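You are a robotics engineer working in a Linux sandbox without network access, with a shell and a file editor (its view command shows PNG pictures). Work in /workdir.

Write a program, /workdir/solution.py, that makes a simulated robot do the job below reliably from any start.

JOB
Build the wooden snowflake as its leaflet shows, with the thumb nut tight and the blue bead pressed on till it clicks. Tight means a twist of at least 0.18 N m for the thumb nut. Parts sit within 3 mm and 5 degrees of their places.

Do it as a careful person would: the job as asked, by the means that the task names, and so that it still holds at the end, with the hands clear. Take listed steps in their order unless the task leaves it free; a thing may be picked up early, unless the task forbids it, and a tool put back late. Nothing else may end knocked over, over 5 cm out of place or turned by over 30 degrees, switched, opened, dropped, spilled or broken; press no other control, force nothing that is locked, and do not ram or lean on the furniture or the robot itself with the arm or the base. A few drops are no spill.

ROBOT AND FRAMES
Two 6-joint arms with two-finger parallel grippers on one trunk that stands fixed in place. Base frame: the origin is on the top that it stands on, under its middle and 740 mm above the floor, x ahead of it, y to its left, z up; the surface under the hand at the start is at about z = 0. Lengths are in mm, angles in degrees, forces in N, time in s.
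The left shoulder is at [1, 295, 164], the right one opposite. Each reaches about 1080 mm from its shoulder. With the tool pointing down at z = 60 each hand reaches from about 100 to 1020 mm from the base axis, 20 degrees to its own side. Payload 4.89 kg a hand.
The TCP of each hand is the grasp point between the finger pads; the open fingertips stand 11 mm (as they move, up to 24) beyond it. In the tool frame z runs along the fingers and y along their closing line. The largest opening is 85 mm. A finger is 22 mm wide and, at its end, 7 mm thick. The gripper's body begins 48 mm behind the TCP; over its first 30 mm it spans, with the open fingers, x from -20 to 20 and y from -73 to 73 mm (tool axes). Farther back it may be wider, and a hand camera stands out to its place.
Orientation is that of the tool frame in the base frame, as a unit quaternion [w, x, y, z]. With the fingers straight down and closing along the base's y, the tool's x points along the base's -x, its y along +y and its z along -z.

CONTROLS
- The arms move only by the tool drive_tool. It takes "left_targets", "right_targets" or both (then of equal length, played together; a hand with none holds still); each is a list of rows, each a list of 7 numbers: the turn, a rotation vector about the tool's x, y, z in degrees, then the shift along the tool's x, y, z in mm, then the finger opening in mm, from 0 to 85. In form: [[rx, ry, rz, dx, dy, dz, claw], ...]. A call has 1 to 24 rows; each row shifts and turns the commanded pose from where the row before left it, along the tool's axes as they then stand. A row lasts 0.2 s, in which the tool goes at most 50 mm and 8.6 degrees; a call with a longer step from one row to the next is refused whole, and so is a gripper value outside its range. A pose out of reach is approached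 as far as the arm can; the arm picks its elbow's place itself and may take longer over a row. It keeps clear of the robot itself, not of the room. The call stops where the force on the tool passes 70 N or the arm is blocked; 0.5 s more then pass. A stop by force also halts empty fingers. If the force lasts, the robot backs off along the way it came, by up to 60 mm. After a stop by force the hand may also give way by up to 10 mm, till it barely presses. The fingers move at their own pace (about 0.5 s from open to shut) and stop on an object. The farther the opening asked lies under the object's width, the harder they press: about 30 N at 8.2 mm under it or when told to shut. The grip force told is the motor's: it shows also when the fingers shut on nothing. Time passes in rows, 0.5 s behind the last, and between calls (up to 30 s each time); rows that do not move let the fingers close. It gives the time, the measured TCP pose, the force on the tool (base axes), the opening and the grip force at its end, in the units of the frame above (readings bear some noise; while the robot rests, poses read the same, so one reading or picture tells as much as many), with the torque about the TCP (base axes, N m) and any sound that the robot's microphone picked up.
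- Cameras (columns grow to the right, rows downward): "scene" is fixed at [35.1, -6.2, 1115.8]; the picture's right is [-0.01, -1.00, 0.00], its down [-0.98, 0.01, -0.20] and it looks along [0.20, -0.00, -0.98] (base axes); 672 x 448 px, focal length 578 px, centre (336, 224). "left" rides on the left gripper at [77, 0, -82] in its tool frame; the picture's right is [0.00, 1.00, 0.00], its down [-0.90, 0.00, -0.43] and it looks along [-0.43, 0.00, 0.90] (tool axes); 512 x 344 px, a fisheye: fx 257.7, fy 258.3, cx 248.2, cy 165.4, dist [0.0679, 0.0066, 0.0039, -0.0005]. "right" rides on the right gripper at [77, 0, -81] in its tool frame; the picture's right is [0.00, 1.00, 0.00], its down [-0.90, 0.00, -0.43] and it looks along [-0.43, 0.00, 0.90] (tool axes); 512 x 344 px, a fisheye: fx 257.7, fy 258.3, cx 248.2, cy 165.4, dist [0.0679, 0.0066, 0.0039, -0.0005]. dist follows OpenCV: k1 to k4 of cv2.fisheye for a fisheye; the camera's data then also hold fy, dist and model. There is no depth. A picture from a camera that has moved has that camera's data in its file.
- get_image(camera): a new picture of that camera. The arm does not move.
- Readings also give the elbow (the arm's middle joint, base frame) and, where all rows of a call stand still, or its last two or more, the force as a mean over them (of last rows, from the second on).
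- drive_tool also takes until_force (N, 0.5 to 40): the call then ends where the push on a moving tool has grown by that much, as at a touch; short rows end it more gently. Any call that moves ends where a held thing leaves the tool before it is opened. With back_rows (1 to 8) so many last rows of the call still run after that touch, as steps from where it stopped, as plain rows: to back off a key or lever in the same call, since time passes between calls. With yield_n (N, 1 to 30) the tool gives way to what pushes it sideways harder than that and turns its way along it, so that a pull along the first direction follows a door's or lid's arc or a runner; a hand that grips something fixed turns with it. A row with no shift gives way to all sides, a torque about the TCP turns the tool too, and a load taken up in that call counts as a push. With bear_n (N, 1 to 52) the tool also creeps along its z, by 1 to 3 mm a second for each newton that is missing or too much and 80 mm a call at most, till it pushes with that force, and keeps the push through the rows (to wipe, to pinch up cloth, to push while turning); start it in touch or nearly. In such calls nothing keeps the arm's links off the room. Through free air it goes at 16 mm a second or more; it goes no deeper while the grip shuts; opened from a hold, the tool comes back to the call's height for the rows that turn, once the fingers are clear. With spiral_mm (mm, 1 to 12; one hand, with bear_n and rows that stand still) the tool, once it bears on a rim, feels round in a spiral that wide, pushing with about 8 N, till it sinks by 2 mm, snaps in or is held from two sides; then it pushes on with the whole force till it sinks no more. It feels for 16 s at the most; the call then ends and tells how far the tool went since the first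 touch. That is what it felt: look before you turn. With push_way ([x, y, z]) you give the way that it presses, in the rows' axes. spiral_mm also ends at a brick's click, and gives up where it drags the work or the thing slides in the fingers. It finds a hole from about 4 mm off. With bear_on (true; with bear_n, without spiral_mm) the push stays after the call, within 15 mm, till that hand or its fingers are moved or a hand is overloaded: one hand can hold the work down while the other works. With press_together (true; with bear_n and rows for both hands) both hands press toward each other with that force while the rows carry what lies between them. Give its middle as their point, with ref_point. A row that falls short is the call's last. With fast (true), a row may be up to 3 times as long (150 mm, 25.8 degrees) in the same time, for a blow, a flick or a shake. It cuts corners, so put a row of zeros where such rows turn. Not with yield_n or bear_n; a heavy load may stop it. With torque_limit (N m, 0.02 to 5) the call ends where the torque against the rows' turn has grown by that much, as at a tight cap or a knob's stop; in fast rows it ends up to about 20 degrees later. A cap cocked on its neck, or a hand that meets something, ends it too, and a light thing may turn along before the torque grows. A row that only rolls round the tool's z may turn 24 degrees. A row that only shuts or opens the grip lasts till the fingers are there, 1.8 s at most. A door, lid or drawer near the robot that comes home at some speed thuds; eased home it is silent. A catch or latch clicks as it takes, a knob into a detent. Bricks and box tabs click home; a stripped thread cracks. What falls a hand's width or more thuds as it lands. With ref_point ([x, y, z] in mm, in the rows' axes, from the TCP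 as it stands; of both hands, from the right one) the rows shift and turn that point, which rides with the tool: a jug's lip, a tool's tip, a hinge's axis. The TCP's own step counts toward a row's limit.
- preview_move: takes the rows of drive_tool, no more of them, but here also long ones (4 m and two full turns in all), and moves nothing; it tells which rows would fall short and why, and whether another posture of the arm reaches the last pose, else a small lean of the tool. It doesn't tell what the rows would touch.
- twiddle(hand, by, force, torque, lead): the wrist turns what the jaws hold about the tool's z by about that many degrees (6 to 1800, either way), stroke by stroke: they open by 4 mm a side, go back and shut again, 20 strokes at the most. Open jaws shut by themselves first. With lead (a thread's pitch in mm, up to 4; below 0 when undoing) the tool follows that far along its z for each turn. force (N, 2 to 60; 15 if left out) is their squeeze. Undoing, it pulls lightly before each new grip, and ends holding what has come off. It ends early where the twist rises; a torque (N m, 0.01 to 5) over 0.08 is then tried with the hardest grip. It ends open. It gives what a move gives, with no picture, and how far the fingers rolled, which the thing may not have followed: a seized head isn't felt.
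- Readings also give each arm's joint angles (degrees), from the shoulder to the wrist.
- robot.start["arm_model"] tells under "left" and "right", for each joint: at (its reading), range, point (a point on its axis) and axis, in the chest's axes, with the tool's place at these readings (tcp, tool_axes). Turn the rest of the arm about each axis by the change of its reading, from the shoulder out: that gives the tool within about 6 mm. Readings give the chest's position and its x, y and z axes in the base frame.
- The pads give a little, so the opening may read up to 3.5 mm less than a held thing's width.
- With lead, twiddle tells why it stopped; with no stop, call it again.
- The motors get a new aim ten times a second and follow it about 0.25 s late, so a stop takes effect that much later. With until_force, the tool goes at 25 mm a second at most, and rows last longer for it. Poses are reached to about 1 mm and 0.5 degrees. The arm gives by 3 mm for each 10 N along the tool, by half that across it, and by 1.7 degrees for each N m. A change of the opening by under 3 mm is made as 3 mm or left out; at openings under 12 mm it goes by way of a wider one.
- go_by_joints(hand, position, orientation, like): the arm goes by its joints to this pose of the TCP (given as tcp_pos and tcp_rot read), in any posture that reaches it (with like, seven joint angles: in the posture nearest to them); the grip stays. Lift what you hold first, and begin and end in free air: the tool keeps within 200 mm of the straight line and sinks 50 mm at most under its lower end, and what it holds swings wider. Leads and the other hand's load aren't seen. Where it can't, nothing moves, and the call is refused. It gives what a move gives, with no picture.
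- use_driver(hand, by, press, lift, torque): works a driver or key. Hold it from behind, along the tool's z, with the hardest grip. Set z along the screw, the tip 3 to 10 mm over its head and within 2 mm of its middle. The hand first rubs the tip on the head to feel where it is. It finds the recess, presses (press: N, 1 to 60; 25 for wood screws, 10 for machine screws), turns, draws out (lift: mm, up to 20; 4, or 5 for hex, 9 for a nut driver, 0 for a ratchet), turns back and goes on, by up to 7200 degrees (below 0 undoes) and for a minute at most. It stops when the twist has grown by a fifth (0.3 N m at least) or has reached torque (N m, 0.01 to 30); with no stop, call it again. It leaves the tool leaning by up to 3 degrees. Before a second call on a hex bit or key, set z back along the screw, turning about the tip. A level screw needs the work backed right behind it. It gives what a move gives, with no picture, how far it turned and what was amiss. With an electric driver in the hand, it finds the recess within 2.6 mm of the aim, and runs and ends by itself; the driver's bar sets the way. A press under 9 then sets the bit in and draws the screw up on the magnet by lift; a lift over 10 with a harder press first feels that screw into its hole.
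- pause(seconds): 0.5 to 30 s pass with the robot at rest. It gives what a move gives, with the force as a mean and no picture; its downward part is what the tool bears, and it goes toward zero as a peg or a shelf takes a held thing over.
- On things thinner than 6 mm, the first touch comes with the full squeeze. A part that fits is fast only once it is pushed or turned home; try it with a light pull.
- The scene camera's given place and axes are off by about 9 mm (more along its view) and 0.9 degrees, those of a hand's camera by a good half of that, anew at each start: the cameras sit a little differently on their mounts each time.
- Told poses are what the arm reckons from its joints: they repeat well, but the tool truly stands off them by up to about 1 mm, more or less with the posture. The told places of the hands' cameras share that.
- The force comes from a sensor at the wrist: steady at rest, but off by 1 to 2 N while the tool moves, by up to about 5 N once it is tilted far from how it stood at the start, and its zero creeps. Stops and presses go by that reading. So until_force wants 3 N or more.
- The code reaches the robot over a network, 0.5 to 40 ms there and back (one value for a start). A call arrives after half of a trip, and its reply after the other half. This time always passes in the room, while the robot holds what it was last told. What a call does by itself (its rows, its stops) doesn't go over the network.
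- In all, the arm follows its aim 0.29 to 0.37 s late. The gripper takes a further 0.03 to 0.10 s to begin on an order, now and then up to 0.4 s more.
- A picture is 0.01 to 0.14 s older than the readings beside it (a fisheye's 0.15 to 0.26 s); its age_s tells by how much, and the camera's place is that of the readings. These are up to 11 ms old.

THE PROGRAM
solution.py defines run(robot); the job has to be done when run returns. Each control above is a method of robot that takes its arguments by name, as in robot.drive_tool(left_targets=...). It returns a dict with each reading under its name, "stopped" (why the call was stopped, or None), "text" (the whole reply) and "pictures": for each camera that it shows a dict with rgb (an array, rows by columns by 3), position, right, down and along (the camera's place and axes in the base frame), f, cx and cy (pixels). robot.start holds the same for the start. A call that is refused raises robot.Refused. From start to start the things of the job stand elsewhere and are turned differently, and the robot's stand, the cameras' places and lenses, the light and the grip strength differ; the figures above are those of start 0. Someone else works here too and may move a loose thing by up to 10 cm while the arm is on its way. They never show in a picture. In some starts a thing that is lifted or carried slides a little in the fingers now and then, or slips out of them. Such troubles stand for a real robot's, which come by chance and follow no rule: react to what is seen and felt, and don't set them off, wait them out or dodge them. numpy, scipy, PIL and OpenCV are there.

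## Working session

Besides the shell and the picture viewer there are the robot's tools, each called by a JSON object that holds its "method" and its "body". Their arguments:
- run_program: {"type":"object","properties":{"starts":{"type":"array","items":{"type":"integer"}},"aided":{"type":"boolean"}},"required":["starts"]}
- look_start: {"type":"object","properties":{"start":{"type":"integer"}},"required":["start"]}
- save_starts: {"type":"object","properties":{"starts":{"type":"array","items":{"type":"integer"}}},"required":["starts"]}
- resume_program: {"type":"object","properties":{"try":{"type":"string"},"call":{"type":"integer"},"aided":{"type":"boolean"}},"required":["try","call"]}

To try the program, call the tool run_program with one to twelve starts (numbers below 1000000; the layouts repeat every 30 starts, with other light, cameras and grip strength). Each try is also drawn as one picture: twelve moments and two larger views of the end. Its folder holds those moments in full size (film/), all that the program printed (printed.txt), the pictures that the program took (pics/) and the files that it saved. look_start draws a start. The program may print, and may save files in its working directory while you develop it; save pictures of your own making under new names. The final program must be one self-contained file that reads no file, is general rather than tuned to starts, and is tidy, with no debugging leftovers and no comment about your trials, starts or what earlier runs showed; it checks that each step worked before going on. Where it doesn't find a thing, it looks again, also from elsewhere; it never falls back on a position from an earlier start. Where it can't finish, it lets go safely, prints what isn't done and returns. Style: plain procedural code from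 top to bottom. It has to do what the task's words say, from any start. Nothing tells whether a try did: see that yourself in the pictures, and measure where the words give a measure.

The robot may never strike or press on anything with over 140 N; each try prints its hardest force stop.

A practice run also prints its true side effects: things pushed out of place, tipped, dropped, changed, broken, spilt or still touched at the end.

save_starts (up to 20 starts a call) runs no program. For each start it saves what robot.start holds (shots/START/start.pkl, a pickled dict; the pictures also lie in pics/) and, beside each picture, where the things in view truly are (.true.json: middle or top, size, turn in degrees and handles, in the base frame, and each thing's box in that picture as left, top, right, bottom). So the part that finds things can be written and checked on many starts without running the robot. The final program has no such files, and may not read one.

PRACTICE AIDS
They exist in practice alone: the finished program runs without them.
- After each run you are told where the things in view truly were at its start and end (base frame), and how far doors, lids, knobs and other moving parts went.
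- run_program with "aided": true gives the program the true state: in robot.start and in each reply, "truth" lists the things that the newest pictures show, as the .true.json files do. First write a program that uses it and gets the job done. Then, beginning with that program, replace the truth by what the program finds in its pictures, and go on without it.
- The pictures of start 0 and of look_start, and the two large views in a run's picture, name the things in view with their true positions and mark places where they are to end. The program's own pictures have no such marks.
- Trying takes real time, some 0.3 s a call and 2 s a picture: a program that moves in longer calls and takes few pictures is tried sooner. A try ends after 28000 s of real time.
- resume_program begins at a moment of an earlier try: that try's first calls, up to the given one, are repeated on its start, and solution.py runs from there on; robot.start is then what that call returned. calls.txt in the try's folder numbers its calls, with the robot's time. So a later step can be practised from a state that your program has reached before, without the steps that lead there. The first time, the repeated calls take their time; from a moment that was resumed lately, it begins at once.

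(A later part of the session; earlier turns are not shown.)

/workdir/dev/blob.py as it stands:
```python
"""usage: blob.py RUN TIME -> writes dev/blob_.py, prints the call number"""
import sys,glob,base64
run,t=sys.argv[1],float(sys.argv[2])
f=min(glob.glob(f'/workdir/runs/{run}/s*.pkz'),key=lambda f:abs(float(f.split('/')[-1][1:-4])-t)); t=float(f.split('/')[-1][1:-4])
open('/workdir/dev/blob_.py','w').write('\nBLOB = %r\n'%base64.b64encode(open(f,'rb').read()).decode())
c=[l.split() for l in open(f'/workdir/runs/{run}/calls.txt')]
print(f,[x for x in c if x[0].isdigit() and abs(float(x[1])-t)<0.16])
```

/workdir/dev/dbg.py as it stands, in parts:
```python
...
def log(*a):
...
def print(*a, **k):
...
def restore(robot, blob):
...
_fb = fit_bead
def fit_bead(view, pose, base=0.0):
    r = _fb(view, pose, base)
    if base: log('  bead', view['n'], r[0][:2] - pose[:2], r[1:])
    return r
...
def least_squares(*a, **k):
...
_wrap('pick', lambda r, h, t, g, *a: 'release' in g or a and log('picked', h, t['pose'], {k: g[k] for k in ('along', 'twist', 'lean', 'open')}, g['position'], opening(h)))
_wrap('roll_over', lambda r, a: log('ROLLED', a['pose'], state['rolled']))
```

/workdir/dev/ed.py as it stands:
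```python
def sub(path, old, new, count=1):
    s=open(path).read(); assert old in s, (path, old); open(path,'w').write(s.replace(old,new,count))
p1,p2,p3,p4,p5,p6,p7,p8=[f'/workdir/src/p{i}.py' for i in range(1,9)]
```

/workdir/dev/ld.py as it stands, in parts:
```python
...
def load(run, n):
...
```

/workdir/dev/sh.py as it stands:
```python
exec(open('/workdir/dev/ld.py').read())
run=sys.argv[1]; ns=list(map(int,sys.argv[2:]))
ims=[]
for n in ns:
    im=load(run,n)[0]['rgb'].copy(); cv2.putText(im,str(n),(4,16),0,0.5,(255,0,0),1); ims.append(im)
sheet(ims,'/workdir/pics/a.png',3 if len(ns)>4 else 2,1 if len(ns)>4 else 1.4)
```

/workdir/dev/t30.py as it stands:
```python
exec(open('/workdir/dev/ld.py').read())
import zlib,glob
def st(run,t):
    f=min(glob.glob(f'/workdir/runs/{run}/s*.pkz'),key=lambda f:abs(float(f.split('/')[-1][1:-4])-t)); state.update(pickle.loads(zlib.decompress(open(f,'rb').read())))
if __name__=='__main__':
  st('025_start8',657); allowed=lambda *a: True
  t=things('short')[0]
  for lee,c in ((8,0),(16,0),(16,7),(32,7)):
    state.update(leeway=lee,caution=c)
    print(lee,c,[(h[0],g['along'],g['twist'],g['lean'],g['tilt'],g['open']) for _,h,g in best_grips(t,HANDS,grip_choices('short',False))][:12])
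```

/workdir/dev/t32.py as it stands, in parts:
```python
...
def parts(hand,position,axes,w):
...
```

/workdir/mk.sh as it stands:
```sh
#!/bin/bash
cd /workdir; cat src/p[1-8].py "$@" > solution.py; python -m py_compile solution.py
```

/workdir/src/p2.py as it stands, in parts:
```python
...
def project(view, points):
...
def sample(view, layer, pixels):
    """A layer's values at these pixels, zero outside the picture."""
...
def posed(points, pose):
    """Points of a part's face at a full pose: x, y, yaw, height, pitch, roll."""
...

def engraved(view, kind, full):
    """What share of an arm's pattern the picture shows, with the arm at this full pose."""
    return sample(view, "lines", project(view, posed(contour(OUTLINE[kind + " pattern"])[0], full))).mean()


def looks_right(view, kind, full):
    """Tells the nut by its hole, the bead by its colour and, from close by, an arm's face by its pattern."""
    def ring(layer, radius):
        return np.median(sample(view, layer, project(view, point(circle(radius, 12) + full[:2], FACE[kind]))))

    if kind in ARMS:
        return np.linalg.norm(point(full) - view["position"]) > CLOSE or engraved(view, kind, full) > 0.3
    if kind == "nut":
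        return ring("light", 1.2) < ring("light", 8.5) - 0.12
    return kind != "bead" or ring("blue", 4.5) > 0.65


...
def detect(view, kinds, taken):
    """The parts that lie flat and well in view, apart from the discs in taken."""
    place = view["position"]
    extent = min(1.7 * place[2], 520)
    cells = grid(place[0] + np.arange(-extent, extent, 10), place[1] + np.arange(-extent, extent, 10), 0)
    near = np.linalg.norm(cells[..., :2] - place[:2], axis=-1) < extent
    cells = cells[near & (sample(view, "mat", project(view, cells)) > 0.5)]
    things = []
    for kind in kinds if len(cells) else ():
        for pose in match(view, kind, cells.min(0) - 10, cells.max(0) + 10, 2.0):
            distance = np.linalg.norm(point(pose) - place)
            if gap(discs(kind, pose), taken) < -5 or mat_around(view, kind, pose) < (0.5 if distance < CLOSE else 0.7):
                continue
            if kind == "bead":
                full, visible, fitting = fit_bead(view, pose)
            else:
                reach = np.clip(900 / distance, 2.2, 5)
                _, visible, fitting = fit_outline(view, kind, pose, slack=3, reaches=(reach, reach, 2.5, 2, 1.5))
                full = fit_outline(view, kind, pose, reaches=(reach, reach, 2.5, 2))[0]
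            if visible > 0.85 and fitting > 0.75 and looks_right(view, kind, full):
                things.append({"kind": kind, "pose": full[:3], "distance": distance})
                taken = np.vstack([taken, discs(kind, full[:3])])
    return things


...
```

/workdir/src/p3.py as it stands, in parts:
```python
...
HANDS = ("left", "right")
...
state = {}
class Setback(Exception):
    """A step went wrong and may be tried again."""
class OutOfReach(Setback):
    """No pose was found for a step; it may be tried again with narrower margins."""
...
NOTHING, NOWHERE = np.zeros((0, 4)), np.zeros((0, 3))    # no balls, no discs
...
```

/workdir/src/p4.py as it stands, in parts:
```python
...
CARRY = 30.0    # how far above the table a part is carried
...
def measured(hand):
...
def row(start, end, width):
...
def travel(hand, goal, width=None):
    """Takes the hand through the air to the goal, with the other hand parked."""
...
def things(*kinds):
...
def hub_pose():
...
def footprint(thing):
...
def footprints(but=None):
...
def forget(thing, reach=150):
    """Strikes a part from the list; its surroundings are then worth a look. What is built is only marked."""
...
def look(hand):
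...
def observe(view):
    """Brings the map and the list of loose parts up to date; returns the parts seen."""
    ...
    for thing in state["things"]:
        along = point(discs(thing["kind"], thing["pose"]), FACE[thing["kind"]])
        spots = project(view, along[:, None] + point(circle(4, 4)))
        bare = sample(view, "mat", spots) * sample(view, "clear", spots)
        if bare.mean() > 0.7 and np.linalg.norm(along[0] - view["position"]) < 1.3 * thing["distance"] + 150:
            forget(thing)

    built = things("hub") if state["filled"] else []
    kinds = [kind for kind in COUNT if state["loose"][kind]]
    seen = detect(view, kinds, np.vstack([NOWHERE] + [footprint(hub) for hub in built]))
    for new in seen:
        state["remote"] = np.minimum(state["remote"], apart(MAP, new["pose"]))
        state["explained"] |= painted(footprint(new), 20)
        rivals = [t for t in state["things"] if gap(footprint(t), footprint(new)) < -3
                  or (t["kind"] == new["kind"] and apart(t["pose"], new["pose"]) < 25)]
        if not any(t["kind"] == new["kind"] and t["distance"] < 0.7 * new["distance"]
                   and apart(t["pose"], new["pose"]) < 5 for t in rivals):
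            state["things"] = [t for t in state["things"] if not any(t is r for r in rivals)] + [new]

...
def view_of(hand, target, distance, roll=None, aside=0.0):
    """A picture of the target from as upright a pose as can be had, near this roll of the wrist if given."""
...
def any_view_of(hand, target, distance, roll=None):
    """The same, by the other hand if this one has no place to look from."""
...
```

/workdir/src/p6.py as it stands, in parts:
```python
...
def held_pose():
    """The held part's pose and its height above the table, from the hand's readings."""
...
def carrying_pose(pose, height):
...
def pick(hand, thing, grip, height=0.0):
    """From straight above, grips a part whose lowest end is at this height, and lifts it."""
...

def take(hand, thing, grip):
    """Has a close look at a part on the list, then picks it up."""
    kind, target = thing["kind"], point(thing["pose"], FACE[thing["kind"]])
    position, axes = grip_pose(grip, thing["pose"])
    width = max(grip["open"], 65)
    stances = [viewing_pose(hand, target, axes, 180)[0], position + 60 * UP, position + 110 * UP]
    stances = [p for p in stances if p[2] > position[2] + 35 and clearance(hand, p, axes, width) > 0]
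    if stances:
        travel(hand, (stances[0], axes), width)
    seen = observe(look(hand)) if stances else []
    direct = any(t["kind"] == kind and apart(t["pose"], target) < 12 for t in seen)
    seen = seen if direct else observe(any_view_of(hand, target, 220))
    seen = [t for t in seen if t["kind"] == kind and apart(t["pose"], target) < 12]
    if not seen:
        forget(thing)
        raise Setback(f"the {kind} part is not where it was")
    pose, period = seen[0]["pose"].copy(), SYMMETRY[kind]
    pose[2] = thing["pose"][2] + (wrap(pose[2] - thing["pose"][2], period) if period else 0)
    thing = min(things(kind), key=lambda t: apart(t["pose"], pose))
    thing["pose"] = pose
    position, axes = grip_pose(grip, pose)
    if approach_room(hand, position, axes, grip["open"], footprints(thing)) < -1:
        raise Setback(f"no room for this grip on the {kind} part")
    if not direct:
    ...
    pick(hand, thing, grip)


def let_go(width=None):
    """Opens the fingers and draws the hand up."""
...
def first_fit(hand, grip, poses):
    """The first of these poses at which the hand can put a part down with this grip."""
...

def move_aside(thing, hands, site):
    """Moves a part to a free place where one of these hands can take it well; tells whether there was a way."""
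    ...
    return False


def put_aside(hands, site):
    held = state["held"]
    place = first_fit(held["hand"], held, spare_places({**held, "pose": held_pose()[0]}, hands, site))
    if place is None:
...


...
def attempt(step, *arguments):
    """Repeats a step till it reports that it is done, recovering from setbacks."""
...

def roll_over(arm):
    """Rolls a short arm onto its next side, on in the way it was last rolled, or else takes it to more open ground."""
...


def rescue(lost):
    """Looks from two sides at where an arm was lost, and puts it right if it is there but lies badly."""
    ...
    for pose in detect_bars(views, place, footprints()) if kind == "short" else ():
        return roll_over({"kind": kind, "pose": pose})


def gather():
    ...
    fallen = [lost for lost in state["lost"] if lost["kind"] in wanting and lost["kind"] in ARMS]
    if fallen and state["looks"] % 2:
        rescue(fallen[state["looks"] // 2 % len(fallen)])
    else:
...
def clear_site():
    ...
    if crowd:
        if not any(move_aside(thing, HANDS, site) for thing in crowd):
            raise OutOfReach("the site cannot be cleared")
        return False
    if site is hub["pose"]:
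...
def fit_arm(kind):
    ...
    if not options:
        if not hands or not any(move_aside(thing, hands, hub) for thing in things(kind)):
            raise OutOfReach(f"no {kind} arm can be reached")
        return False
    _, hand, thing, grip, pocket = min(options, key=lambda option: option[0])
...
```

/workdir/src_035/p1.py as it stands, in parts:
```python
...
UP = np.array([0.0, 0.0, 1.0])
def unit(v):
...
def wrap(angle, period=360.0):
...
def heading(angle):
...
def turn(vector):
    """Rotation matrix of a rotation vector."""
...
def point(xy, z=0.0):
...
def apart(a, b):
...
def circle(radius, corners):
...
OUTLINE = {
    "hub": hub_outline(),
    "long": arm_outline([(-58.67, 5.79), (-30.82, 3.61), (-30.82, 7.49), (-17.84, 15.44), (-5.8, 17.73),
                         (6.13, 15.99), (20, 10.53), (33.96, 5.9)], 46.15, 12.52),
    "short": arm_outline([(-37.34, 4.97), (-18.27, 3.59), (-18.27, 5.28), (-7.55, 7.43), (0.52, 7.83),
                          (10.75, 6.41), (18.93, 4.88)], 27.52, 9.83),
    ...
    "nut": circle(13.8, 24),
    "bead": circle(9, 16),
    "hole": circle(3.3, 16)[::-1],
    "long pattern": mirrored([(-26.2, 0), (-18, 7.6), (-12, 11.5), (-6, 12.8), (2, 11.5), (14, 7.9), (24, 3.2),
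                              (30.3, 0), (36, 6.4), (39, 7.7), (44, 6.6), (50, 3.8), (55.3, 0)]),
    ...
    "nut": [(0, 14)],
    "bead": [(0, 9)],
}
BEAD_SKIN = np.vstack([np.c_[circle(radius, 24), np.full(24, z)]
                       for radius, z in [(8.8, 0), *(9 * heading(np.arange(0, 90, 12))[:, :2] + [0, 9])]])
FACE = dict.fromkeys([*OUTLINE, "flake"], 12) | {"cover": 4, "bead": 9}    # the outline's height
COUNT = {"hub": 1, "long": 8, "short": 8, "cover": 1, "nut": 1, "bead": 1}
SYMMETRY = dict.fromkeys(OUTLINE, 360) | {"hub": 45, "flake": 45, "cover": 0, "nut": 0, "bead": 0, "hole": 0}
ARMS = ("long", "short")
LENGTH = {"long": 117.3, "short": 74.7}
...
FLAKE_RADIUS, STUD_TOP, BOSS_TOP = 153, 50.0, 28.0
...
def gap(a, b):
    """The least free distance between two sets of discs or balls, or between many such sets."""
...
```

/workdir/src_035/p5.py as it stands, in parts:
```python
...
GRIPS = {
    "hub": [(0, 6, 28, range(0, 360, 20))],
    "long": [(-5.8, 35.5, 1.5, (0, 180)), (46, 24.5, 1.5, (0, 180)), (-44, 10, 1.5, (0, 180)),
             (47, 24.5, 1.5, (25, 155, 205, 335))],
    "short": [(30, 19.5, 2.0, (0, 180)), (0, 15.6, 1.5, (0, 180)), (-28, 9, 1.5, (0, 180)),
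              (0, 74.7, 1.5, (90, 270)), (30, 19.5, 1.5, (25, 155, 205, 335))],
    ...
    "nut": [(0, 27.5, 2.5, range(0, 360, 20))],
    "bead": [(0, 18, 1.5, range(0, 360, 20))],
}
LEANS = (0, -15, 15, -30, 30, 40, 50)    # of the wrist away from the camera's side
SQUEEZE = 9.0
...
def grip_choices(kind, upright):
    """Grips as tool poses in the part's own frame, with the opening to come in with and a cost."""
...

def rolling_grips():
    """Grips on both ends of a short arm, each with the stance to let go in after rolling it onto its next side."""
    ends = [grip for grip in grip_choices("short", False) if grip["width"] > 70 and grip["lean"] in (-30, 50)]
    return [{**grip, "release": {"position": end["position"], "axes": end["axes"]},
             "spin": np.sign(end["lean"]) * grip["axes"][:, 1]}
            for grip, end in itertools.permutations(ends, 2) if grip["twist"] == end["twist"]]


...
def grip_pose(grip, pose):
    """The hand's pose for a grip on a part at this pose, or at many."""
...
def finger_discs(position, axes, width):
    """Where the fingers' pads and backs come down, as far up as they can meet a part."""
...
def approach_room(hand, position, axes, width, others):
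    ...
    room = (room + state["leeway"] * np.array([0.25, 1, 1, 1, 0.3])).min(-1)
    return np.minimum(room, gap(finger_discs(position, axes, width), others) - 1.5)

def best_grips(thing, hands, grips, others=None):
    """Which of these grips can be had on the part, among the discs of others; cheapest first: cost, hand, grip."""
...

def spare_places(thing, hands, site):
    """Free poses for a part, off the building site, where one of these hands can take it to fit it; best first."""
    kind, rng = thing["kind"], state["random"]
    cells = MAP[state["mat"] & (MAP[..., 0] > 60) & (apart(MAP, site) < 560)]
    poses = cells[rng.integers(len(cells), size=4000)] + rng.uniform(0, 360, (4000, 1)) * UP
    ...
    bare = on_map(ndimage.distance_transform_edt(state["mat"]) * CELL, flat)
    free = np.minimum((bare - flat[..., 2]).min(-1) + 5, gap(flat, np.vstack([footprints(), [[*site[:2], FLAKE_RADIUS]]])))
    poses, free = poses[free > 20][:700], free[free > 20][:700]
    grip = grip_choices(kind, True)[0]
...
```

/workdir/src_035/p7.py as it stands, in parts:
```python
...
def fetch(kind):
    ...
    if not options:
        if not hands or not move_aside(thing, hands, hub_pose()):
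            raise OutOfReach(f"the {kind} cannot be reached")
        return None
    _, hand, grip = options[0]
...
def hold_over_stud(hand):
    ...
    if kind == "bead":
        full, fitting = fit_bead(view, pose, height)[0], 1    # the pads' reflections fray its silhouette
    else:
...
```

```bash
cd /workdir; grep -vE "fit |lineup|plan" runs/038_start41/log.txt | cut -c1-200 | head -60
```

```text
[709] obs 1 right [474.  16. 176.] seen s list bchnsss
[712] obs 2 right [607.  12. 218.] seen sb list bchnss
[712] !! fit_arm: the short part is not where it was
[717] obs 3 right [432. -30. 180.] seen sb list bchnss
[724] took right short [443.56  25.37  82.48] cost 0 w 19.6 29.6 [29.73 -0.03 26.1 ]
[728] hub 4 [249.17 -90.87   2.16]
[728] obs 4 right [268. -31. 134.] seen b list bchns
[735] SEATED right 3
[738] obs 6 right [ 234. -292.  189.] seen s list bchns
[745] took right short [ 244.66 -292.86  194.37] cost 100 w 15.6 29.6 [-4.41 -0.03 27.6 ]
[753] put [ 345.   -295.    126.93]
[759] obs 7 right [ 377. -342.  180.] seen sn list bchns
[767] took right short [ 346.13 -295.19  126.84] cost 0 w 19.6 29.9 [29.79 -0.04 26.8 ]
[772] hub 8 [248.83 -90.75   2.05]
[772] obs 8 right [219. -35. 135.] seen  list bchn
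[781] SEATED right 5
```

```bash
cd /workdir; python - <<'EOF'
from PIL import Image
import glob
fs=sorted(glob.glob('/workdir/runs/038_start41/film/*'))
print([f.split('/')[-1] for f in fs])
ims=[Image.open(f).convert('RGB').resize((504,336)) for f in fs[:6]]
o=Image.new('RGB',(1512,672))
for i,m in enumerate(ims): o.paste(m,(i%3*504,i//3*336))
o.save('/workdir/pics/a.png')
EOF
sed -n 444,456p runs/038_start41/calls.txt; grep "obs 1 " -B5 runs/038_start41/log.txt
```

```text
['00_661s.png', '01_661s.png', '02_696s.png', '03_696s.png', '04_696s.png', '05_733s.png', '06_733s.png', '07_773s.png', '08_773s.png', '09_773s.png', '10_786s.png', '11_786s.png']
444 693.7 s drive_tool
445 694.7 s drive_tool
446 695.8 s drive_tool
447 696.9 s drive_tool
448 702.5 s drive_tool
449 703.6 s drive_tool
450 704.5 s drive_tool
451 708.2 s drive_tool
452 709.2 s pause
453 709.2 s get_image
454 711.4 s drive_tool
455 712.5 s pause
456 712.5 s get_image
[709] obs 1 right [474.  16. 176.] seen s list bchnsss
```

View /workdir/pics/a.png

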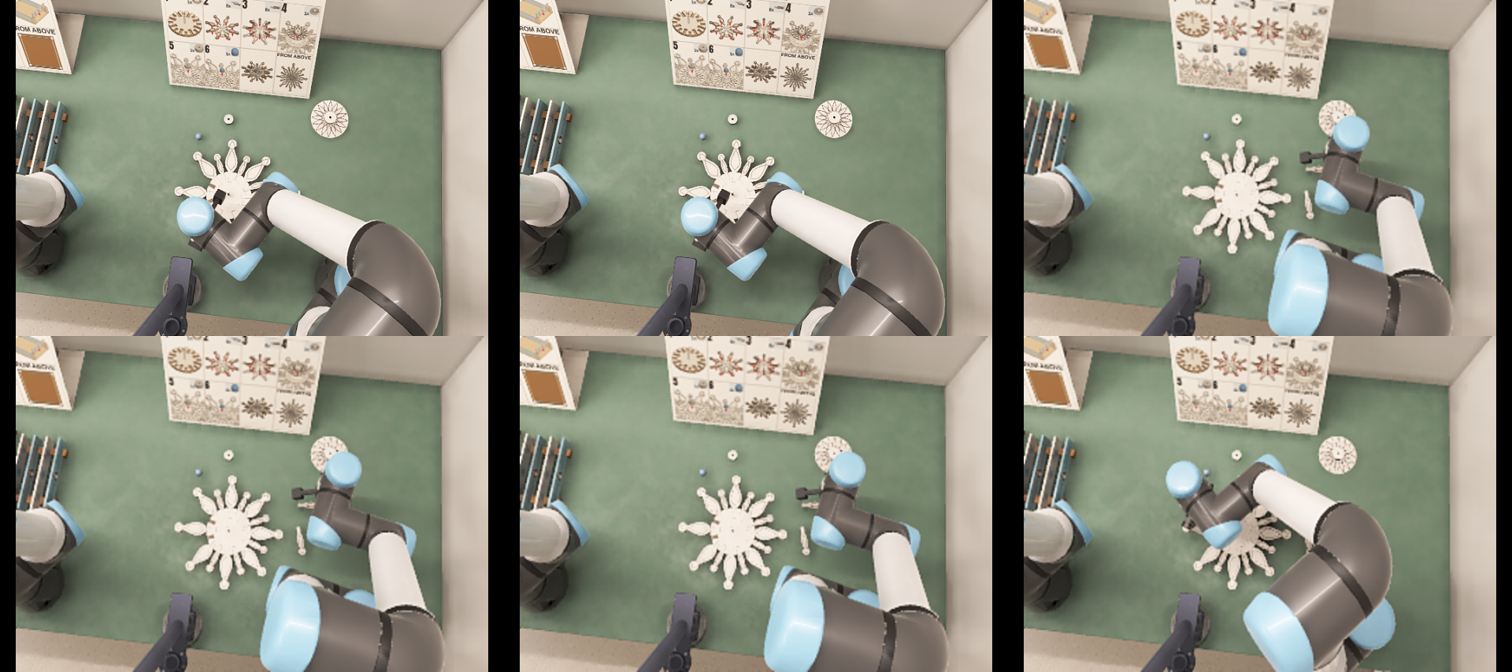

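```bash
cd /workdir; grep -nE "RAD|took (left|right) (cover|nut|bead)" runs/036_start33/log.txt | cut -c1-110; ls runs/036_start33/*.pkz | tail -8; cat > dev/r_round.py <<'EOF'

def run(robot):
    restore(robot, BLOB)
    rng = np.random.default_rng(SEED)
    def drop(kind):
        thing = things(kind)[0]
        options = best_grips(thing, HANDS, grip_choices(kind, True)) or best_grips(thing, HANDS, grip_choices(kind, False))
        _, hand, grip = options[0]
        take(hand, thing, grip)
        p, a = state["aim"][hand]
        way = unit(point(SPOT + rng.normal(0, 30, 2)) - point(p))
        rows = [row((p, a), (p + 24 * way, a), state["width"][hand] if i < 2 else grip["width"] + 3) for i in range(5)]
        state["reply"] = robot.drive_tool(**{f"{hand}_targets": rows})
        state["aim"][hand] = measured(hand)
        held = state["held"]; pose = held_pose()[0]; let_go(); forget({**held, "pose": pose})
        v = view_of(hand, pose * [1, 1, 0] - 15 * way, 200); observe(v)
        log("DROP", kind, v["n"], pose, [t["pose"] for t in things(kind)])
    for kind in KINDS:
        try:
            attempt(drop, kind); attempt(gather)
        except Setback as e:
            log("FAILED", e); break
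EOF
```

```text
33:[122] took left nut [202.31 -14.44   0.  ] cost 0 w 26.9 32.4 [ 0.31  0.17 27.  ]
256:[729] RAD [323.9   75.88  41.02] -0.4/0.0 0.5/-0.1 -0.5/-0.7 -0.0/-0.2 0.7/0.1 -0.2/0.1 -0.6/-0.1 0.4/-0.4
258:[739] took left cover [ 495.71 -210.24   -0.  ] cost 0 w 31.5 24.8 [-0.46  0.05 29.3 ]
266:[760] took left nut [195.95 -81.52  -0.  ] cost 0 w 27.6 37.2 [-0.39 -0.1  26.  ]
287:[782] RAD [324.28  76.29  41.01] -0.6/-0.1 0.2/0.1 -0.3/-0.3 -0.0/0.2 0.7/0.5 0.0/0.4 -0.1/0.2 1.0/-0.3 -0
308:[890] RAD [323.53  76.48  40.91] 2.5/0.2 0.6/0.2 0.9/-0.0 0.9/-0.1 1.6/0.1 0.9/-0.2 0.2/-0.4 1.3/-0.8 -0.1
317:[916] RAD [323.37  76.82  40.96] 0.1/0.6 0.4/-0.1 0.4/-0.1 0.3/-0.0 1.3/0.4 0.7/0.2 0.2/-0.0 1.4/-0.5 -0.0
340:[1032] took right bead [ 654.59 -255.59    0.  ] cost 0 w 17.7 30.4 [-0.16  0.   26.3 ]
360:[1059] RAD [324.44  75.79  38.15] -0.0/-0.2 0.3/0.0 0.6/-0.1 1.5/-0.1 2.3/-0.3 2.2/-0.1 1.0/-0.2 1.7/-0.3 
369:[1094] RAD [324.54  75.65  38.09] -0.0/0.2 0.2/0.3 0.6/0.1 1.5/-0.1 0.4/-0.5 0.2/-0.7 0.9/-0.3 0.9/-0.9 0.
runs/036_start33/s00721.9.pkz
runs/036_start33/s00728.6.pkz
runs/036_start33/s00750.8.pkz
runs/036_start33/s00769.8.pkz
runs/036_start33/s01021.1.pkz
runs/036_start33/s01046.7.pkz
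runs/036_start33/s01056.9.pkz
runs/036_start33/s01093.6.pkz
```

```bash
cd /workdir; python dev/blob.py 036_start33 728.6; echo 'SEED = 1; SPOT = np.array([380., -260]); KINDS = ["nut"] * 6 + ["bead"] * 8' > dev/cfg.py; ./mk.sh dev/dbg.py dev/blob_.py dev/cfg.py dev/r_round.py
```

```text
/workdir/runs/036_start33/s00728.6.pkz [['503', '728.6', 's', 'pause'], ['504', '728.6', 's', 'get_image']]
```

{"method": "resume_program", "body": {"try": "036_start33", "call": 504}}

```text
start 33: the program crashed; ended at 1139 s after 265 calls; force stops 0; side effects: none; picture: runs/039_start33/film.png
truly, at the start (base frame, mm): snowflake hub middle [324.0, 77.0, 25.0], turned 177.0 degrees; long snowflake arm middle [368.0, 215.0, 6.0], turned -7.0 degrees; short snowflake arm middle [279.0, -160.0, 6.0], turned 69.0 degrees; long snowflake arm middle [197.0, 342.0, 6.0], turned -12.0 degrees; short snowflake arm middle [272.0, -356.0, 6.0], turned -12.0 degrees; long snowflake arm middle [288.0, 415.0, 6.0], turned -3.0 degrees; short snowflake arm middle [523.0, -403.0, 6.0], turned -107.0 degrees; long snowflake arm middle [156.0, 205.0, 6.0], turned -80.0 degrees; short snowflake arm middle [378.0, -272.0, 6.0], turned -74.0 degrees; long snowflake arm middle [475.0, 215.0, 6.0], turned -102.0 degrees; short snowflake arm middle [193.0, 78.0, 6.0], turned -122.0 degrees; long snowflake arm middle [365.0, 289.0, 6.0], turned -7.0 degrees; short snowflake arm middle [361.0, -162.0, 6.0], turned -167.0 degrees; long snowflake arm middle [272.0, 483.0, 6.0], turned -171.0 degrees; short snowflake arm middle [608.0, -324.0, 6.0], turned 148.0 degrees; long snowflake arm middle [556.0, 430.0, 6.0], turned -125.0 degrees
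truly, at the end (base frame, mm): snowflake hub middle [324.0, 76.0, 25.0], turned 176.0 degrees; long snowflake arm middle [254.0, 14.0, 6.0], turned -138.0 degrees; short snowflake arm middle [360.0, 150.0, 6.0], turned 63.0 degrees; long snowflake arm middle [318.0, -17.0, 6.0], turned -93.0 degrees; short snowflake arm middle [397.0, 40.0, 6.0], turned -27.0 degrees; long snowflake arm middle [331.0, 169.0, 6.0], turned 86.0 degrees; short snowflake arm middle [251.0, 112.0, 6.0], turned 154.0 degrees; long snowflake arm middle [394.0, 138.0, 6.0], turned 41.0 degrees; short snowflake arm middle [350.0, -2.0, 6.0], turned -71.0 degrees; long snowflake arm middle [386.0, 6.0, 6.0], turned -47.0 degrees; short snowflake arm middle [298.0, 154.0, 6.0], turned 108.0 degrees; long snowflake arm middle [417.0, 70.0, 6.0], turned -4.0 degrees; short snowflake arm middle [287.0, 3.0, 6.0], turned -116.0 degrees; long snowflake arm middle [261.0, 147.0, 6.0], turned 131.0 degrees; short snowflake arm middle [246.0, 50.0, 6.0], turned -162.0 degrees; long snowflake arm middle [231.0, 82.0, 6.0], turned 176.0 degrees
[940] gather: not found: bead
[1022] gather: not found: bead
[1121] gather: not found: bead
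[1139] drop: the bead part is not where it was
Traceback (most recent call last):
  File "solution.py", line 2099, in run
    attempt(drop, kind); attempt(gather)
    ~~~~~~~^^^^^^^^^^^^
  File "solution.py", line 1998, in g
    r = f(*a, **k); show(r, *a, **k); return r
  File "solution.py", line 1422, in attempt
    if step(*arguments) is not False:
       ~~~~^^^^^^^^^^^^
  File "solution.py", line 2085, in drop
    thing = things(kind)[0]
            ~~~~~~~~~~~~^^^
IndexError: list index out of range
```

```bash
cd /workdir; grep -E "DROP|!!|FAILED" runs/039_start33/log.txt | cut -c1-160 | head -50; cat dev/sh2.py
```

```text
[744] DROP nut 2 [ 290.44 -156.18    0.  ] [array([ 229.86, -110.49,    0.  ])]
[760] DROP nut 4 [ 307.21 -202.19    0.  ] [array([ 261.22, -146.2 ,    0.  ])]
[774] DROP nut 6 [ 359.22 -214.54    0.  ] [array([ 300.17, -174.81,   -0.  ])]
[789] DROP nut 8 [ 382.98 -262.3    -0.  ] [array([ 331.11, -211.51,   -0.  ])]
[805] DROP nut 10 [ 430.72 -277.27    0.11] [array([ 364.85, -234.13,   -0.  ])]
[822] DROP nut 12 [ 467.89 -292.56    0.  ] [array([ 400.9 , -258.89,    0.  ])]
[848] DROP bead 14 [ 533.49 -257.9     0.  ] []
[940] !! gather: not found: bead
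[1022] !! gather: not found: bead
[1121] !! gather: not found: bead
[1139] !! drop: the bead part is not where it was
exec(open('/workdir/dev/ld.py').read())
# usage: run:n:x:y ...
ims=[]
for a in sys.argv[1:]:
    run,n,x,y=a.split(':'); v,p=load(run,int(n))
    c=project(v,np.array([float(x),float(y),12.])).round().astype(int)
    im=cv2.copyMakeBorder(v['rgb'].copy(),120,120,120,120,0)
    im=im[c[1]+30:c[1]+210,c[0]+20:c[0]+220].copy(); im=cv2.resize(im,(200,180))
    im=cv2.resize(im,None,fx=2.5,fy=2.5,interpolation=cv2.INTER_CUBIC)
    cv2.putText(im,a,(4,16),0,0.5,(255,0,0),1); ims.append(im)
sheet(ims,'/workdir/pics/a.png',3 if len(ims)>4 else 2,1)
```

```bash
cd /workdir; grep obs runs/039_start33/log.txt | sed -n 13,70p | grep -E "seen [a-z]*b|obs 1[3-6] " | cut -c1-100; python dev/sh.py 039_start33 13 14 15 16
```

```text
[833] obs 13 right [ 600. -259.  191.] seen b list bchn
[848] obs 14 right [ 489. -259.  202.] seen  list chn
[851] obs 15 right [ 398. -235.  311.] seen cn list chn
[857] obs 16 left [576. 487. 318.] seen  list chn
[1133] obs 61 right [ 250. -295.  328.] seen nb list bchn
```

View /workdir/pics/a.png

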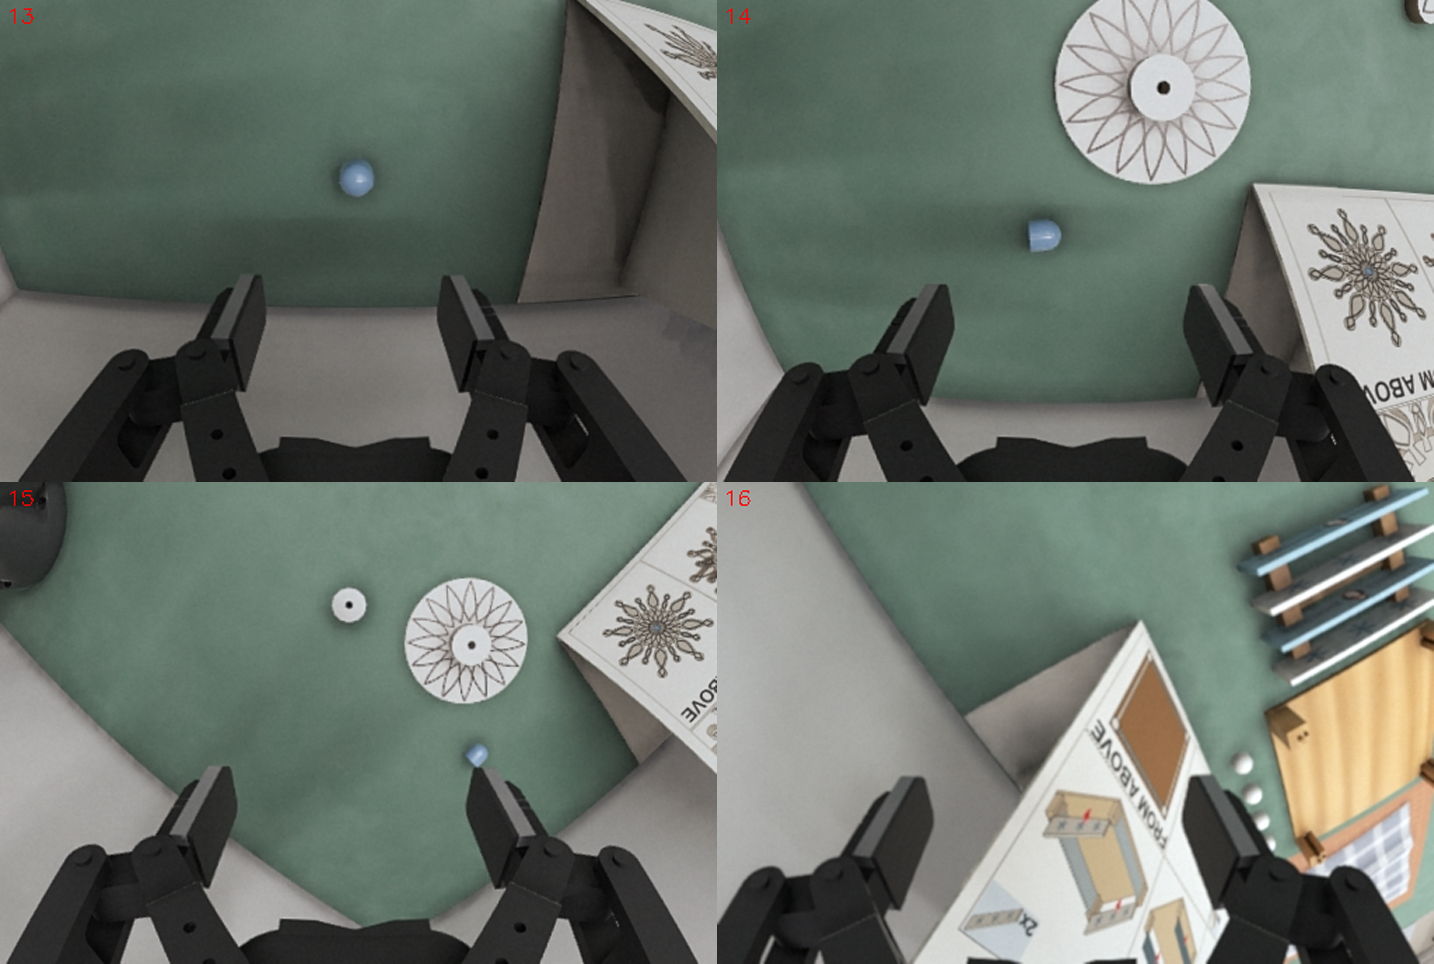

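```bash
cd /workdir; cat > /tmp/e.py <<'EOF'
exec(open('/workdir/dev/ed.py').read())
sub(p1, '''    "bead": circle(9, 16),
''', '''    "bead": circle(9, 16),
    "lying bead": circle(9, 16),
''')
sub(p1, '''    "bead": [(0, 9)],
}
BEAD_SKIN = np.vstack([np.c_[circle(radius, 24), np.full(24, z)]
                       for radius, z in [(8.8, 0), *(9 * heading(np.arange(0, 90, 12))[:, :2] + [0, 9])]])
FACE = dict.fromkeys([*OUTLINE, "flake"], 12) | {"cover": 4, "bead": 9}    # the outline's height
''', '''    "bead": [(0, 9)],
    "lying bead": [(0, 12)],
}
SKIN = {"bead": np.vstack([np.c_[circle(radius, 24), np.full(24, z)]
                           for radius, z in [(8.8, 0), *(9 * heading(np.arange(0, 90, 12))[:, :2] + [0, 9])]])}
SKIN["lying bead"] = (SKIN["bead"] - 9 * UP) @ turn([0, -90, 0]) + 9 * UP    # its yaw points to its dome
FACE = dict.fromkeys([*OUTLINE, "flake"], 12) | dict.fromkeys(SKIN, 9) | {"cover": 4}    # the outline's height
''')
s=open(p2).read()
a=s.index('def fit_bead'); b=s.index('def engraved')
s=s[:a]+'''def fit_bead(view, kind, pose, base=0.0):
    """Fits the bead's silhouette to the blue patch there; returns what fit_outline returns."""
    middle = project(view, point(pose, base + 9))
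    around = middle + np.vstack([circle(radius, 8) for radius in (1, 3, 5)])
    labels, count = ndimage.label(view["blue"] > max(0.3, sample(view, "blue", around).max() / 2))
    pixels = np.argwhere(labels)[:, ::-1]
    if not count:
        return np.r_[pose, base, 0, 0], 0.0, 0.0
    column, row = pixels[np.argmin(np.linalg.norm(pixels - middle, axis=1))]
    patch = np.argwhere(labels == labels[row, column])[:, ::-1]
    ways = heading(np.arange(0, 360, 15))[:, :2].T

    def skin(q):
        return project(view, posed(SKIN[kind], [*q, base, 0, 0]))

    def misfit(q):
        return (skin(q) @ ways).max(0) - (patch @ ways).max(0) - 0.3

    starts = [point(pose, yaw) for yaw in range(0, SYMMETRY[kind] or 1, 60)]
    results = [least_squares(misfit, start, bounds=(start - [8, 8, 40], start + [8, 8, 40])) for start in starts]
    best = min(results, key=lambda result: result.cost)
    return np.r_[best.x, base, 0, 0], sample(view, "clear", skin(best.x)).mean(), np.mean(np.abs(best.fun) < 1.3)


'''+s[b:]
open(p2,'w').write(s)
sub(p2, '''return kind != "bead" or ring''', '''return kind not in SKIN or ring''')
sub(p2, '''            if kind == "bead":
                full, visible, fitting = fit_bead(view, pose)''', '''            if kind in SKIN:
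                full, visible, fitting = fit_bead(view, kind, pose)''')
sub(p7, "fit_bead(view, pose, height)[0], 1    # the pads' reflections fray its silhouette", "fit_bead(view, kind, pose, height)[0], 1    # the pads' reflections fray its silhouette")
sub(p4, '''    kinds = [kind for kind in COUNT if state["loose"][kind]]
''', '''    kinds = [kind for kind in COUNT if state["loose"][kind]]
    kinds += ["lying bead"] * any(lost["kind"] in SKIN for lost in state["lost"])
''')
sub(p5, '''    "bead": [(0, 18, 1.5, range(0, 360, 20))],
''', '''    "bead": [(0, 18, 1.5, range(0, 360, 20))],
    "lying bead": [(-2, 18, 1.5, (0, 180))],
''')
sub(p5, '''def rolling_grips():
    """Grips on both ends of a short arm, each with the stance to let go in after rolling it onto its next side."""
    ends = [grip for grip in grip_choices("short", False) if grip["width"] > 70 and grip["lean"] in (-30, 50)]
''', '''def rolling_grips(kind):
    """A part's widest grips, each with the stance to let go in after rolling it onto its next side."""
    widest = max(grip[1] for grip in GRIPS[kind])
    ends = [grip for grip in grip_choices(kind, False) if grip["width"] == widest and grip["lean"] in (-30, 50)]
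''')
sub(p5, '''            for grip, end in itertools.permutations(ends, 2) if grip["twist"] == end["twist"]]''',
'''            for grip, end in itertools.permutations(ends, 2)
            if (grip["twist"], grip["open"]) == (end["twist"], end["open"])]''')
sub(p6, '''    seen = observe(look(hand)) if stances else []
    direct = any(t["kind"] == kind and apart(t["pose"], target) < 12 for t in seen)
    seen = seen if direct else observe(any_view_of(hand, target, 220))
    seen = [t for t in seen if t["kind"] == kind and apart(t["pose"], target) < 12]
    if not seen:
        forget(thing)
        raise Setback(f"the {kind} part is not where it was")
    pose, period = seen[0]["pose"].copy(), SYMMETRY[kind]
    pose[2] = thing["pose"][2] + (wrap(pose[2] - thing["pose"][2], period) if period else 0)
''', '''    pose = seen_again(thing, look(hand)) if stances else None
    direct = pose is not None
    pose = pose if direct else seen_again(thing, any_view_of(hand, target, 220))
    if pose is None:
        forget(thing)
        raise Setback(f"the {kind} part is not where it was")
''')
sub(p6, '''def take(hand, thing, grip):''', '''def seen_again(thing, view):
    """The part's pose in this picture, if it lies much as listed."""
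    period = SYMMETRY[thing["kind"]]
    for new in observe(view):
        turned = wrap(new["pose"][2] - thing["pose"][2], period) if period else 0
        if new["kind"] == thing["kind"] and apart(new["pose"], thing["pose"]) < 12 and abs(turned) < 30:
            return point(new["pose"], thing["pose"][2] + turned)
    return None


def take(hand, thing, grip):''')
s=open(p6).read()
a=s.index('def roll_over'); b=s.index('def rescue')
s=s[:a]+'''def roll_over(thing, way):
    """Rolls a fallen part onto its next side, not against this way, or else takes it to more open ground."""
    kind, spin = thing["kind"], turn(thing["pose"][2] * UP)
    rolling = [grip for grip in rolling_grips(kind) if spin @ grip["spin"] @ way >= 0]
    plain = [grip for grip in grip_choices(kind, False) if abs(grip["along"]) < 5 and not grip["tilt"]]
    options = best_grips(thing, HANDS, rolling) or best_grips(thing, HANDS, plain)
    if not options:
        raise OutOfReach(f"the fallen {kind} part cannot be gripped")
    _, hand, grip = options[0]
    if kind in ARMS:
        position, axes = grip_pose(grip, thing["pose"])
        travel(hand, (position + CARRY * UP, axes), grip["open"])
        pick(hand, thing, grip)
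    else:
        take(hand, thing, grip)
    state["held"].update(grip.get("release", {}))
    put_aside(HANDS, state["site"])
    state["rolled"] = turn(state["things"][-1]["pose"][2] * UP) @ grip.get("spin", 0 * UP)
    forget(state["things"][-1])


'''+s[b:]
open(p6,'w').write(s)
sub(p6, '''roll_over({"kind": kind, "pose": pose})''', '''roll_over({"kind": kind, "pose": pose}, state["rolled"])''')
sub(p6, '''    if fallen and state["looks"] % 2:
''', '''    if "bead" in wanting and things("lying bead"):
        bead = things("lying bead")[-1]
        roll_over(bead, heading(bead["pose"][2] - 90))
    elif fallen and state["looks"] % 2:
''')
d='/workdir/dev/dbg.py'
sub(d, '''def fit_bead(view, pose, base=0.0):
    r = _fb(view, pose, base)''', '''def fit_bead(view, kind, pose, base=0.0):
    r = _fb(view, kind, pose, base)''')
sub(d, "lambda r, a: log('ROLLED'", "lambda r, a, w: log('ROLLED'")
EOF
python /tmp/e.py; cat > dev/t42.py <<'EOF'
__name__='x'; exec(open('/workdir/dev/t30.py').read())
for n in [13]+list(range(14,64)):
    v,p=load('039_start33',n)
    r=detect(v,['bead','lying bead'],NOWHERE); r2=detect(v,['lying bead'],NOWHERE)
    if r or r2: print(n,[(t['kind'],t['pose'],int(t['distance'])) for t in r],[(t['pose']) for t in r2])
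EOF
python dev/t42.py
```

```text
13 [('bead', array([ 653.99, -254.42,   15.38]), 198)] [array([ 651.22, -254.54,  182.06])]
14 [('lying bead', array([ 579.5 , -269.81,   95.25]), 221)] [array([ 579.5 , -269.81,   95.25])]
15 [('lying bead', array([ 579.76, -270.12,  115.07]), 361)] [array([ 579.76, -270.12,  115.07])]
20 [('lying bead', array([ 581.06, -271.58,   97.93]), 415)] [array([ 581.06, -271.58,   97.93])]
27 [('lying bead', array([ 579.95, -269.25,  101.66]), 367)] [array([ 579.95, -269.25,  101.66])]
32 [('lying bead', array([ 579.63, -270.78,  102.73]), 573)] [array([ 579.63, -270.78,  102.73])]
33 [('lying bead', array([ 579.45, -269.68,   93.61]), 339)] [array([ 579.45, -269.68,   93.61])]
44 [('lying bead', array([ 580.8 , -271.4 ,   89.56]), 354)] [array([ 580.8 , -271.4 ,   89.56])]
48 [('lying bead', array([ 579.64, -269.86,  100.74]), 342)] [array([ 579.64, -269.86,  100.74])]
51 [('lying bead', array([ 580.53, -271.42,   97.14]), 399)] [array([ 580.53, -271.42,   97.14])]
54 [('lying bead', array([ 580.04, -269.27,   92.45]), 387)] [array([ 580.04, -269.27,   92.45])]
61 [('bead', array([ 582.22, -271.66,  -14.68]), 461)] [array([ 579.03, -270.09,  121.37])]
62 [('lying bead', array([ 579.65, -270.16,   96.29]), 198)] [array([ 579.65, -270.16,   96.29])]
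63 [('lying bead', array([ 580.03, -269.7 ,   95.97]), 238)] [array([ 580.03, -269.7 ,   95.97])]
```

```bash
cd /workdir; sed -i 's/^        thing = things(kind)\[0\]/        if not gather(): return False\n        thing = things(kind)[0]/' dev/r_round.py; echo 'SEED = 1; SPOT = np.array([380., -260]); KINDS = ["bead"] * 10' > dev/cfg.py; ./mk.sh dev/dbg.py dev/blob_.py dev/cfg.py dev/r_round.py
```

```text
(no output)
```

{"method": "resume_program", "body": {"try": "036_start33", "call": 504}}

```text
start 33: the program crashed; ended at 783 s after 43 calls; force stops 0; side effects: none; picture: runs/040_start33/film.png
truly, at the start (base frame, mm): snowflake hub middle [324.0, 77.0, 25.0], turned 177.0 degrees; long snowflake arm middle [368.0, 215.0, 6.0], turned -7.0 degrees; short snowflake arm middle [279.0, -160.0, 6.0], turned 69.0 degrees; long snowflake arm middle [197.0, 342.0, 6.0], turned -12.0 degrees; short snowflake arm middle [272.0, -356.0, 6.0], turned -12.0 degrees; long snowflake arm middle [288.0, 415.0, 6.0], turned -3.0 degrees; short snowflake arm middle [523.0, -403.0, 6.0], turned -107.0 degrees; long snowflake arm middle [156.0, 205.0, 6.0], turned -80.0 degrees; short snowflake arm middle [378.0, -272.0, 6.0], turned -74.0 degrees; long snowflake arm middle [475.0, 215.0, 6.0], turned -102.0 degrees; short snowflake arm middle [193.0, 78.0, 6.0], turned -122.0 degrees; long snowflake arm middle [365.0, 289.0, 6.0], turned -7.0 degrees; short snowflake arm middle [361.0, -162.0, 6.0], turned -167.0 degrees; long snowflake arm middle [272.0, 483.0, 6.0], turned -171.0 degrees; short snowflake arm middle [608.0, -324.0, 6.0], turned 148.0 degrees; long snowflake arm middle [556.0, 430.0, 6.0], turned -125.0 degrees
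truly, at the end (base frame, mm): snowflake hub middle [324.0, 76.0, 25.0], turned 176.0 degrees; long snowflake arm middle [254.0, 14.0, 6.0], turned -138.0 degrees; short snowflake arm middle [360.0, 150.0, 6.0], turned 63.0 degrees; long snowflake arm middle [318.0, -17.0, 6.0], turned -93.0 degrees; short snowflake arm middle [397.0, 40.0, 6.0], turned -27.0 degrees; long snowflake arm middle [331.0, 169.0, 6.0], turned 86.0 degrees; short snowflake arm middle [251.0, 112.0, 6.0], turned 154.0 degrees; long snowflake arm middle [394.0, 138.0, 6.0], turned 41.0 degrees; short snowflake arm middle [350.0, -2.0, 6.0], turned -71.0 degrees; long snowflake arm middle [386.0, 6.0, 6.0], turned -47.0 degrees; short snowflake arm middle [298.0, 154.0, 6.0], turned 108.0 degrees; long snowflake arm middle [417.0, 70.0, 6.0], turned -4.0 degrees; short snowflake arm middle [287.0, 3.0, 6.0], turned -116.0 degrees; long snowflake arm middle [261.0, 147.0, 6.0], turned 131.0 degrees; short snowflake arm middle [246.0, 50.0, 6.0], turned -162.0 degrees; long snowflake arm middle [231.0, 82.0, 6.0], turned 176.0 degrees
Traceback (most recent call last):
  File "solution.py", line 2122, in run
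    attempt(drop, kind); attempt(gather)
    ~~~~~~~^^^^^^^^^^^^
  File "solution.py", line 2020, in g
    r = f(*a, **k); show(r, *a, **k); return r
  File "solution.py", line 1438, in attempt
    if step(*arguments) is not False:
       ~~~~^^^^^^^^^^^^
  File "solution.py", line 2110, in drop
    _, hand, grip = options[0]
                    ~~~~~~~^^^
IndexError: list index out of range
```

```bash
cd /workdir; grep -E "DROP|!!|FAILED|ROLLED|lying" runs/040_start33/log.txt | cut -c1-160 | head -60
```

```text
[749] DROP bead 2 [ 534.72 -246.05    0.  ] [array([ 636.87, -185.9 ,   -2.76])]
[768] DROP bead 4 [ 527.18 -234.69   -2.75] [array([ 599.62, -214.13,  -33.18])]
[784] DROP bead 6 [ 481.16 -234.82  -33.26] [array([ 553.66, -236.97,    0.96])]
```

```bash
cd /workdir; cat > /tmp/e.py <<'EOF'
exec(open('/workdir/dev/ed.py').read())
s=open(p6).read()
a=s.index('def move_aside'); b=s.index('def put_aside')
s=s[:a]+'''def move_aside(parts, hands):
    """Moves one of these parts, or else a neighbour that hems it in, to where one of these hands can take it well."""
    near = [t for t in state["things"] if t["kind"] != "hub" and not any(t is part for part in parts)
            and any(gap(footprint(t), footprint(part)) < 25 for part in parts)]
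    for thing in parts + near if hands else ():
        places = spare_places(thing, hands)
        for _, hand, grip in best_grips(thing, HANDS, grip_choices(thing["kind"], False)):
            if first_fit(hand, grip, places) is not None:
                take(hand, thing, grip)
                return put_aside(hands)
    raise OutOfReach(f"no {parts[0]['kind']} part can be reached")


'''+s[b:]
s=s.replace('def put_aside(hands, site):','def put_aside(hands=HANDS):').replace('held_pose()[0]}, hands, site))','held_pose()[0]}, hands))').replace('put_aside(HANDS, state["site"])','put_aside()')
open(p6,'w').write(s)
sub(p6, '''        if not any(move_aside(thing, HANDS, site) for thing in crowd):
            raise OutOfReach("the site cannot be cleared")
''', '''        move_aside(crowd, HANDS)
''')
sub(p6, '''        if not hands or not any(move_aside(thing, hands, hub) for thing in things(kind)):
            raise OutOfReach(f"no {kind} arm can be reached")
''', '''        move_aside(things(kind), hands)
''')
sub(p7, '''        if not hands or not move_aside(thing, hands, hub_pose()):
            raise OutOfReach(f"the {kind} cannot be reached")
''', '''        move_aside([thing], hands)
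''')
sub(p5, '''def spare_places(thing, hands, site):''', '''def spare_places(thing, hands):''')
sub(p5, '''    kind, rng = thing["kind"], state["random"]
''', '''    kind, site, rng = thing["kind"], state["site"], state["random"]
''')
sub(p5, '''    free = np.minimum((bare - flat[..., 2]).min(-1) + 5, gap(flat, np.vstack([footprints(), [[*site[:2], FLAKE_RADIUS]]])))
''', '''    taken = np.vstack([footprints(), [[*site[:2], FLAKE_RADIUS]]])
    free = np.minimum((bare - flat[..., 2]).min(-1) + 5, gap(flat, taken))
''')
sub(p5, '''gap(finger_discs(position, axes, width), others) - 1.5)''', '''gap(finger_discs(position, axes, width), others) - 1.5 + state["leeway"] / 8)''')
sub('/workdir/dev/r_round.py', '''        options = best_grips(thing, HANDS, grip_choices(kind, True)) or best_grips(thing, HANDS, grip_choices(kind, False))
''', '''        options = best_grips(thing, HANDS, grip_choices(kind, True))
        if not options:
            move_aside([thing], HANDS); return False
''')
sub('/workdir/dev/r_round.py', '''        p, a = state["aim"][hand]
''', '''        travel(hand, carrying_pose(np.r_[SPOT + rng.normal(0, 30, 2), held_pose()[0][2]], 31 + rng.uniform(0, 25)))
        p, a = state["aim"][hand]
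''')
sub('/workdir/dev/r_round.py', "way = unit(point(SPOT + rng.normal(0, 30, 2)) - point(p))", "way = heading(rng.uniform(0, 360))")
EOF
python /tmp/e.py; grep -n "site" src/p[567].py | grep -v "#" | cut -c1-150; sed -i 's/put_aside(HANDS, state\["site"\])/put_aside()/; s/rolling_grips()/rolling_grips("short")/' dev/r_stray.py; echo 'SEED = 1; SPOT = np.array([360., -330]); KINDS = ["bead"] * 10' > dev/cfg.py; ./mk.sh dev/dbg.py dev/blob_.py dev/cfg.py dev/r_round.py
```

```text
src/p5.py:113:def choose_site():
src/p5.py:132:    """Free poses for a part, off the building site, where one of these hands can take it to fit it; best first."""
src/p5.py:133:    kind, site, rng = thing["kind"], state["site"], state["random"]
src/p5.py:134:    cells = MAP[state["mat"] & (MAP[..., 0] > 60) & (apart(MAP, site) < 560)]
src/p5.py:138:    taken = np.vstack([footprints(), [[*site[:2], FLAKE_RADIUS]]])
src/p5.py:143:    cost = apart(poses, thing["pose"]) + apart(poses, site) / 2 + 6 * np.maximum(45 - np.minimum(free, room), 0)
src/p6.py:258:def clear_site():
src/p6.py:259:    """Does one thing towards having the hub on the site with nothing else around; tells whether that is so now."""
src/p6.py:265:    if state["filled"] or apart(hub["pose"], state["site"]) < 12:
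src/p6.py:266:        state["site"] = hub["pose"]
src/p6.py:267:    site = state["site"]
src/p6.py:268:    ground = np.array([[*site[:2], FLAKE_RADIUS + 8]])
src/p6.py:275:    if site is hub["pose"]:
src/p6.py:278:        if clearance(hand, *grip_pose(grip, site), grip["open"]) > 5:
src/p6.py:280:            put_down(site)
src/p6.py:402:    if not clear_site():
src/p7.py:74:    if not clear_site():
```

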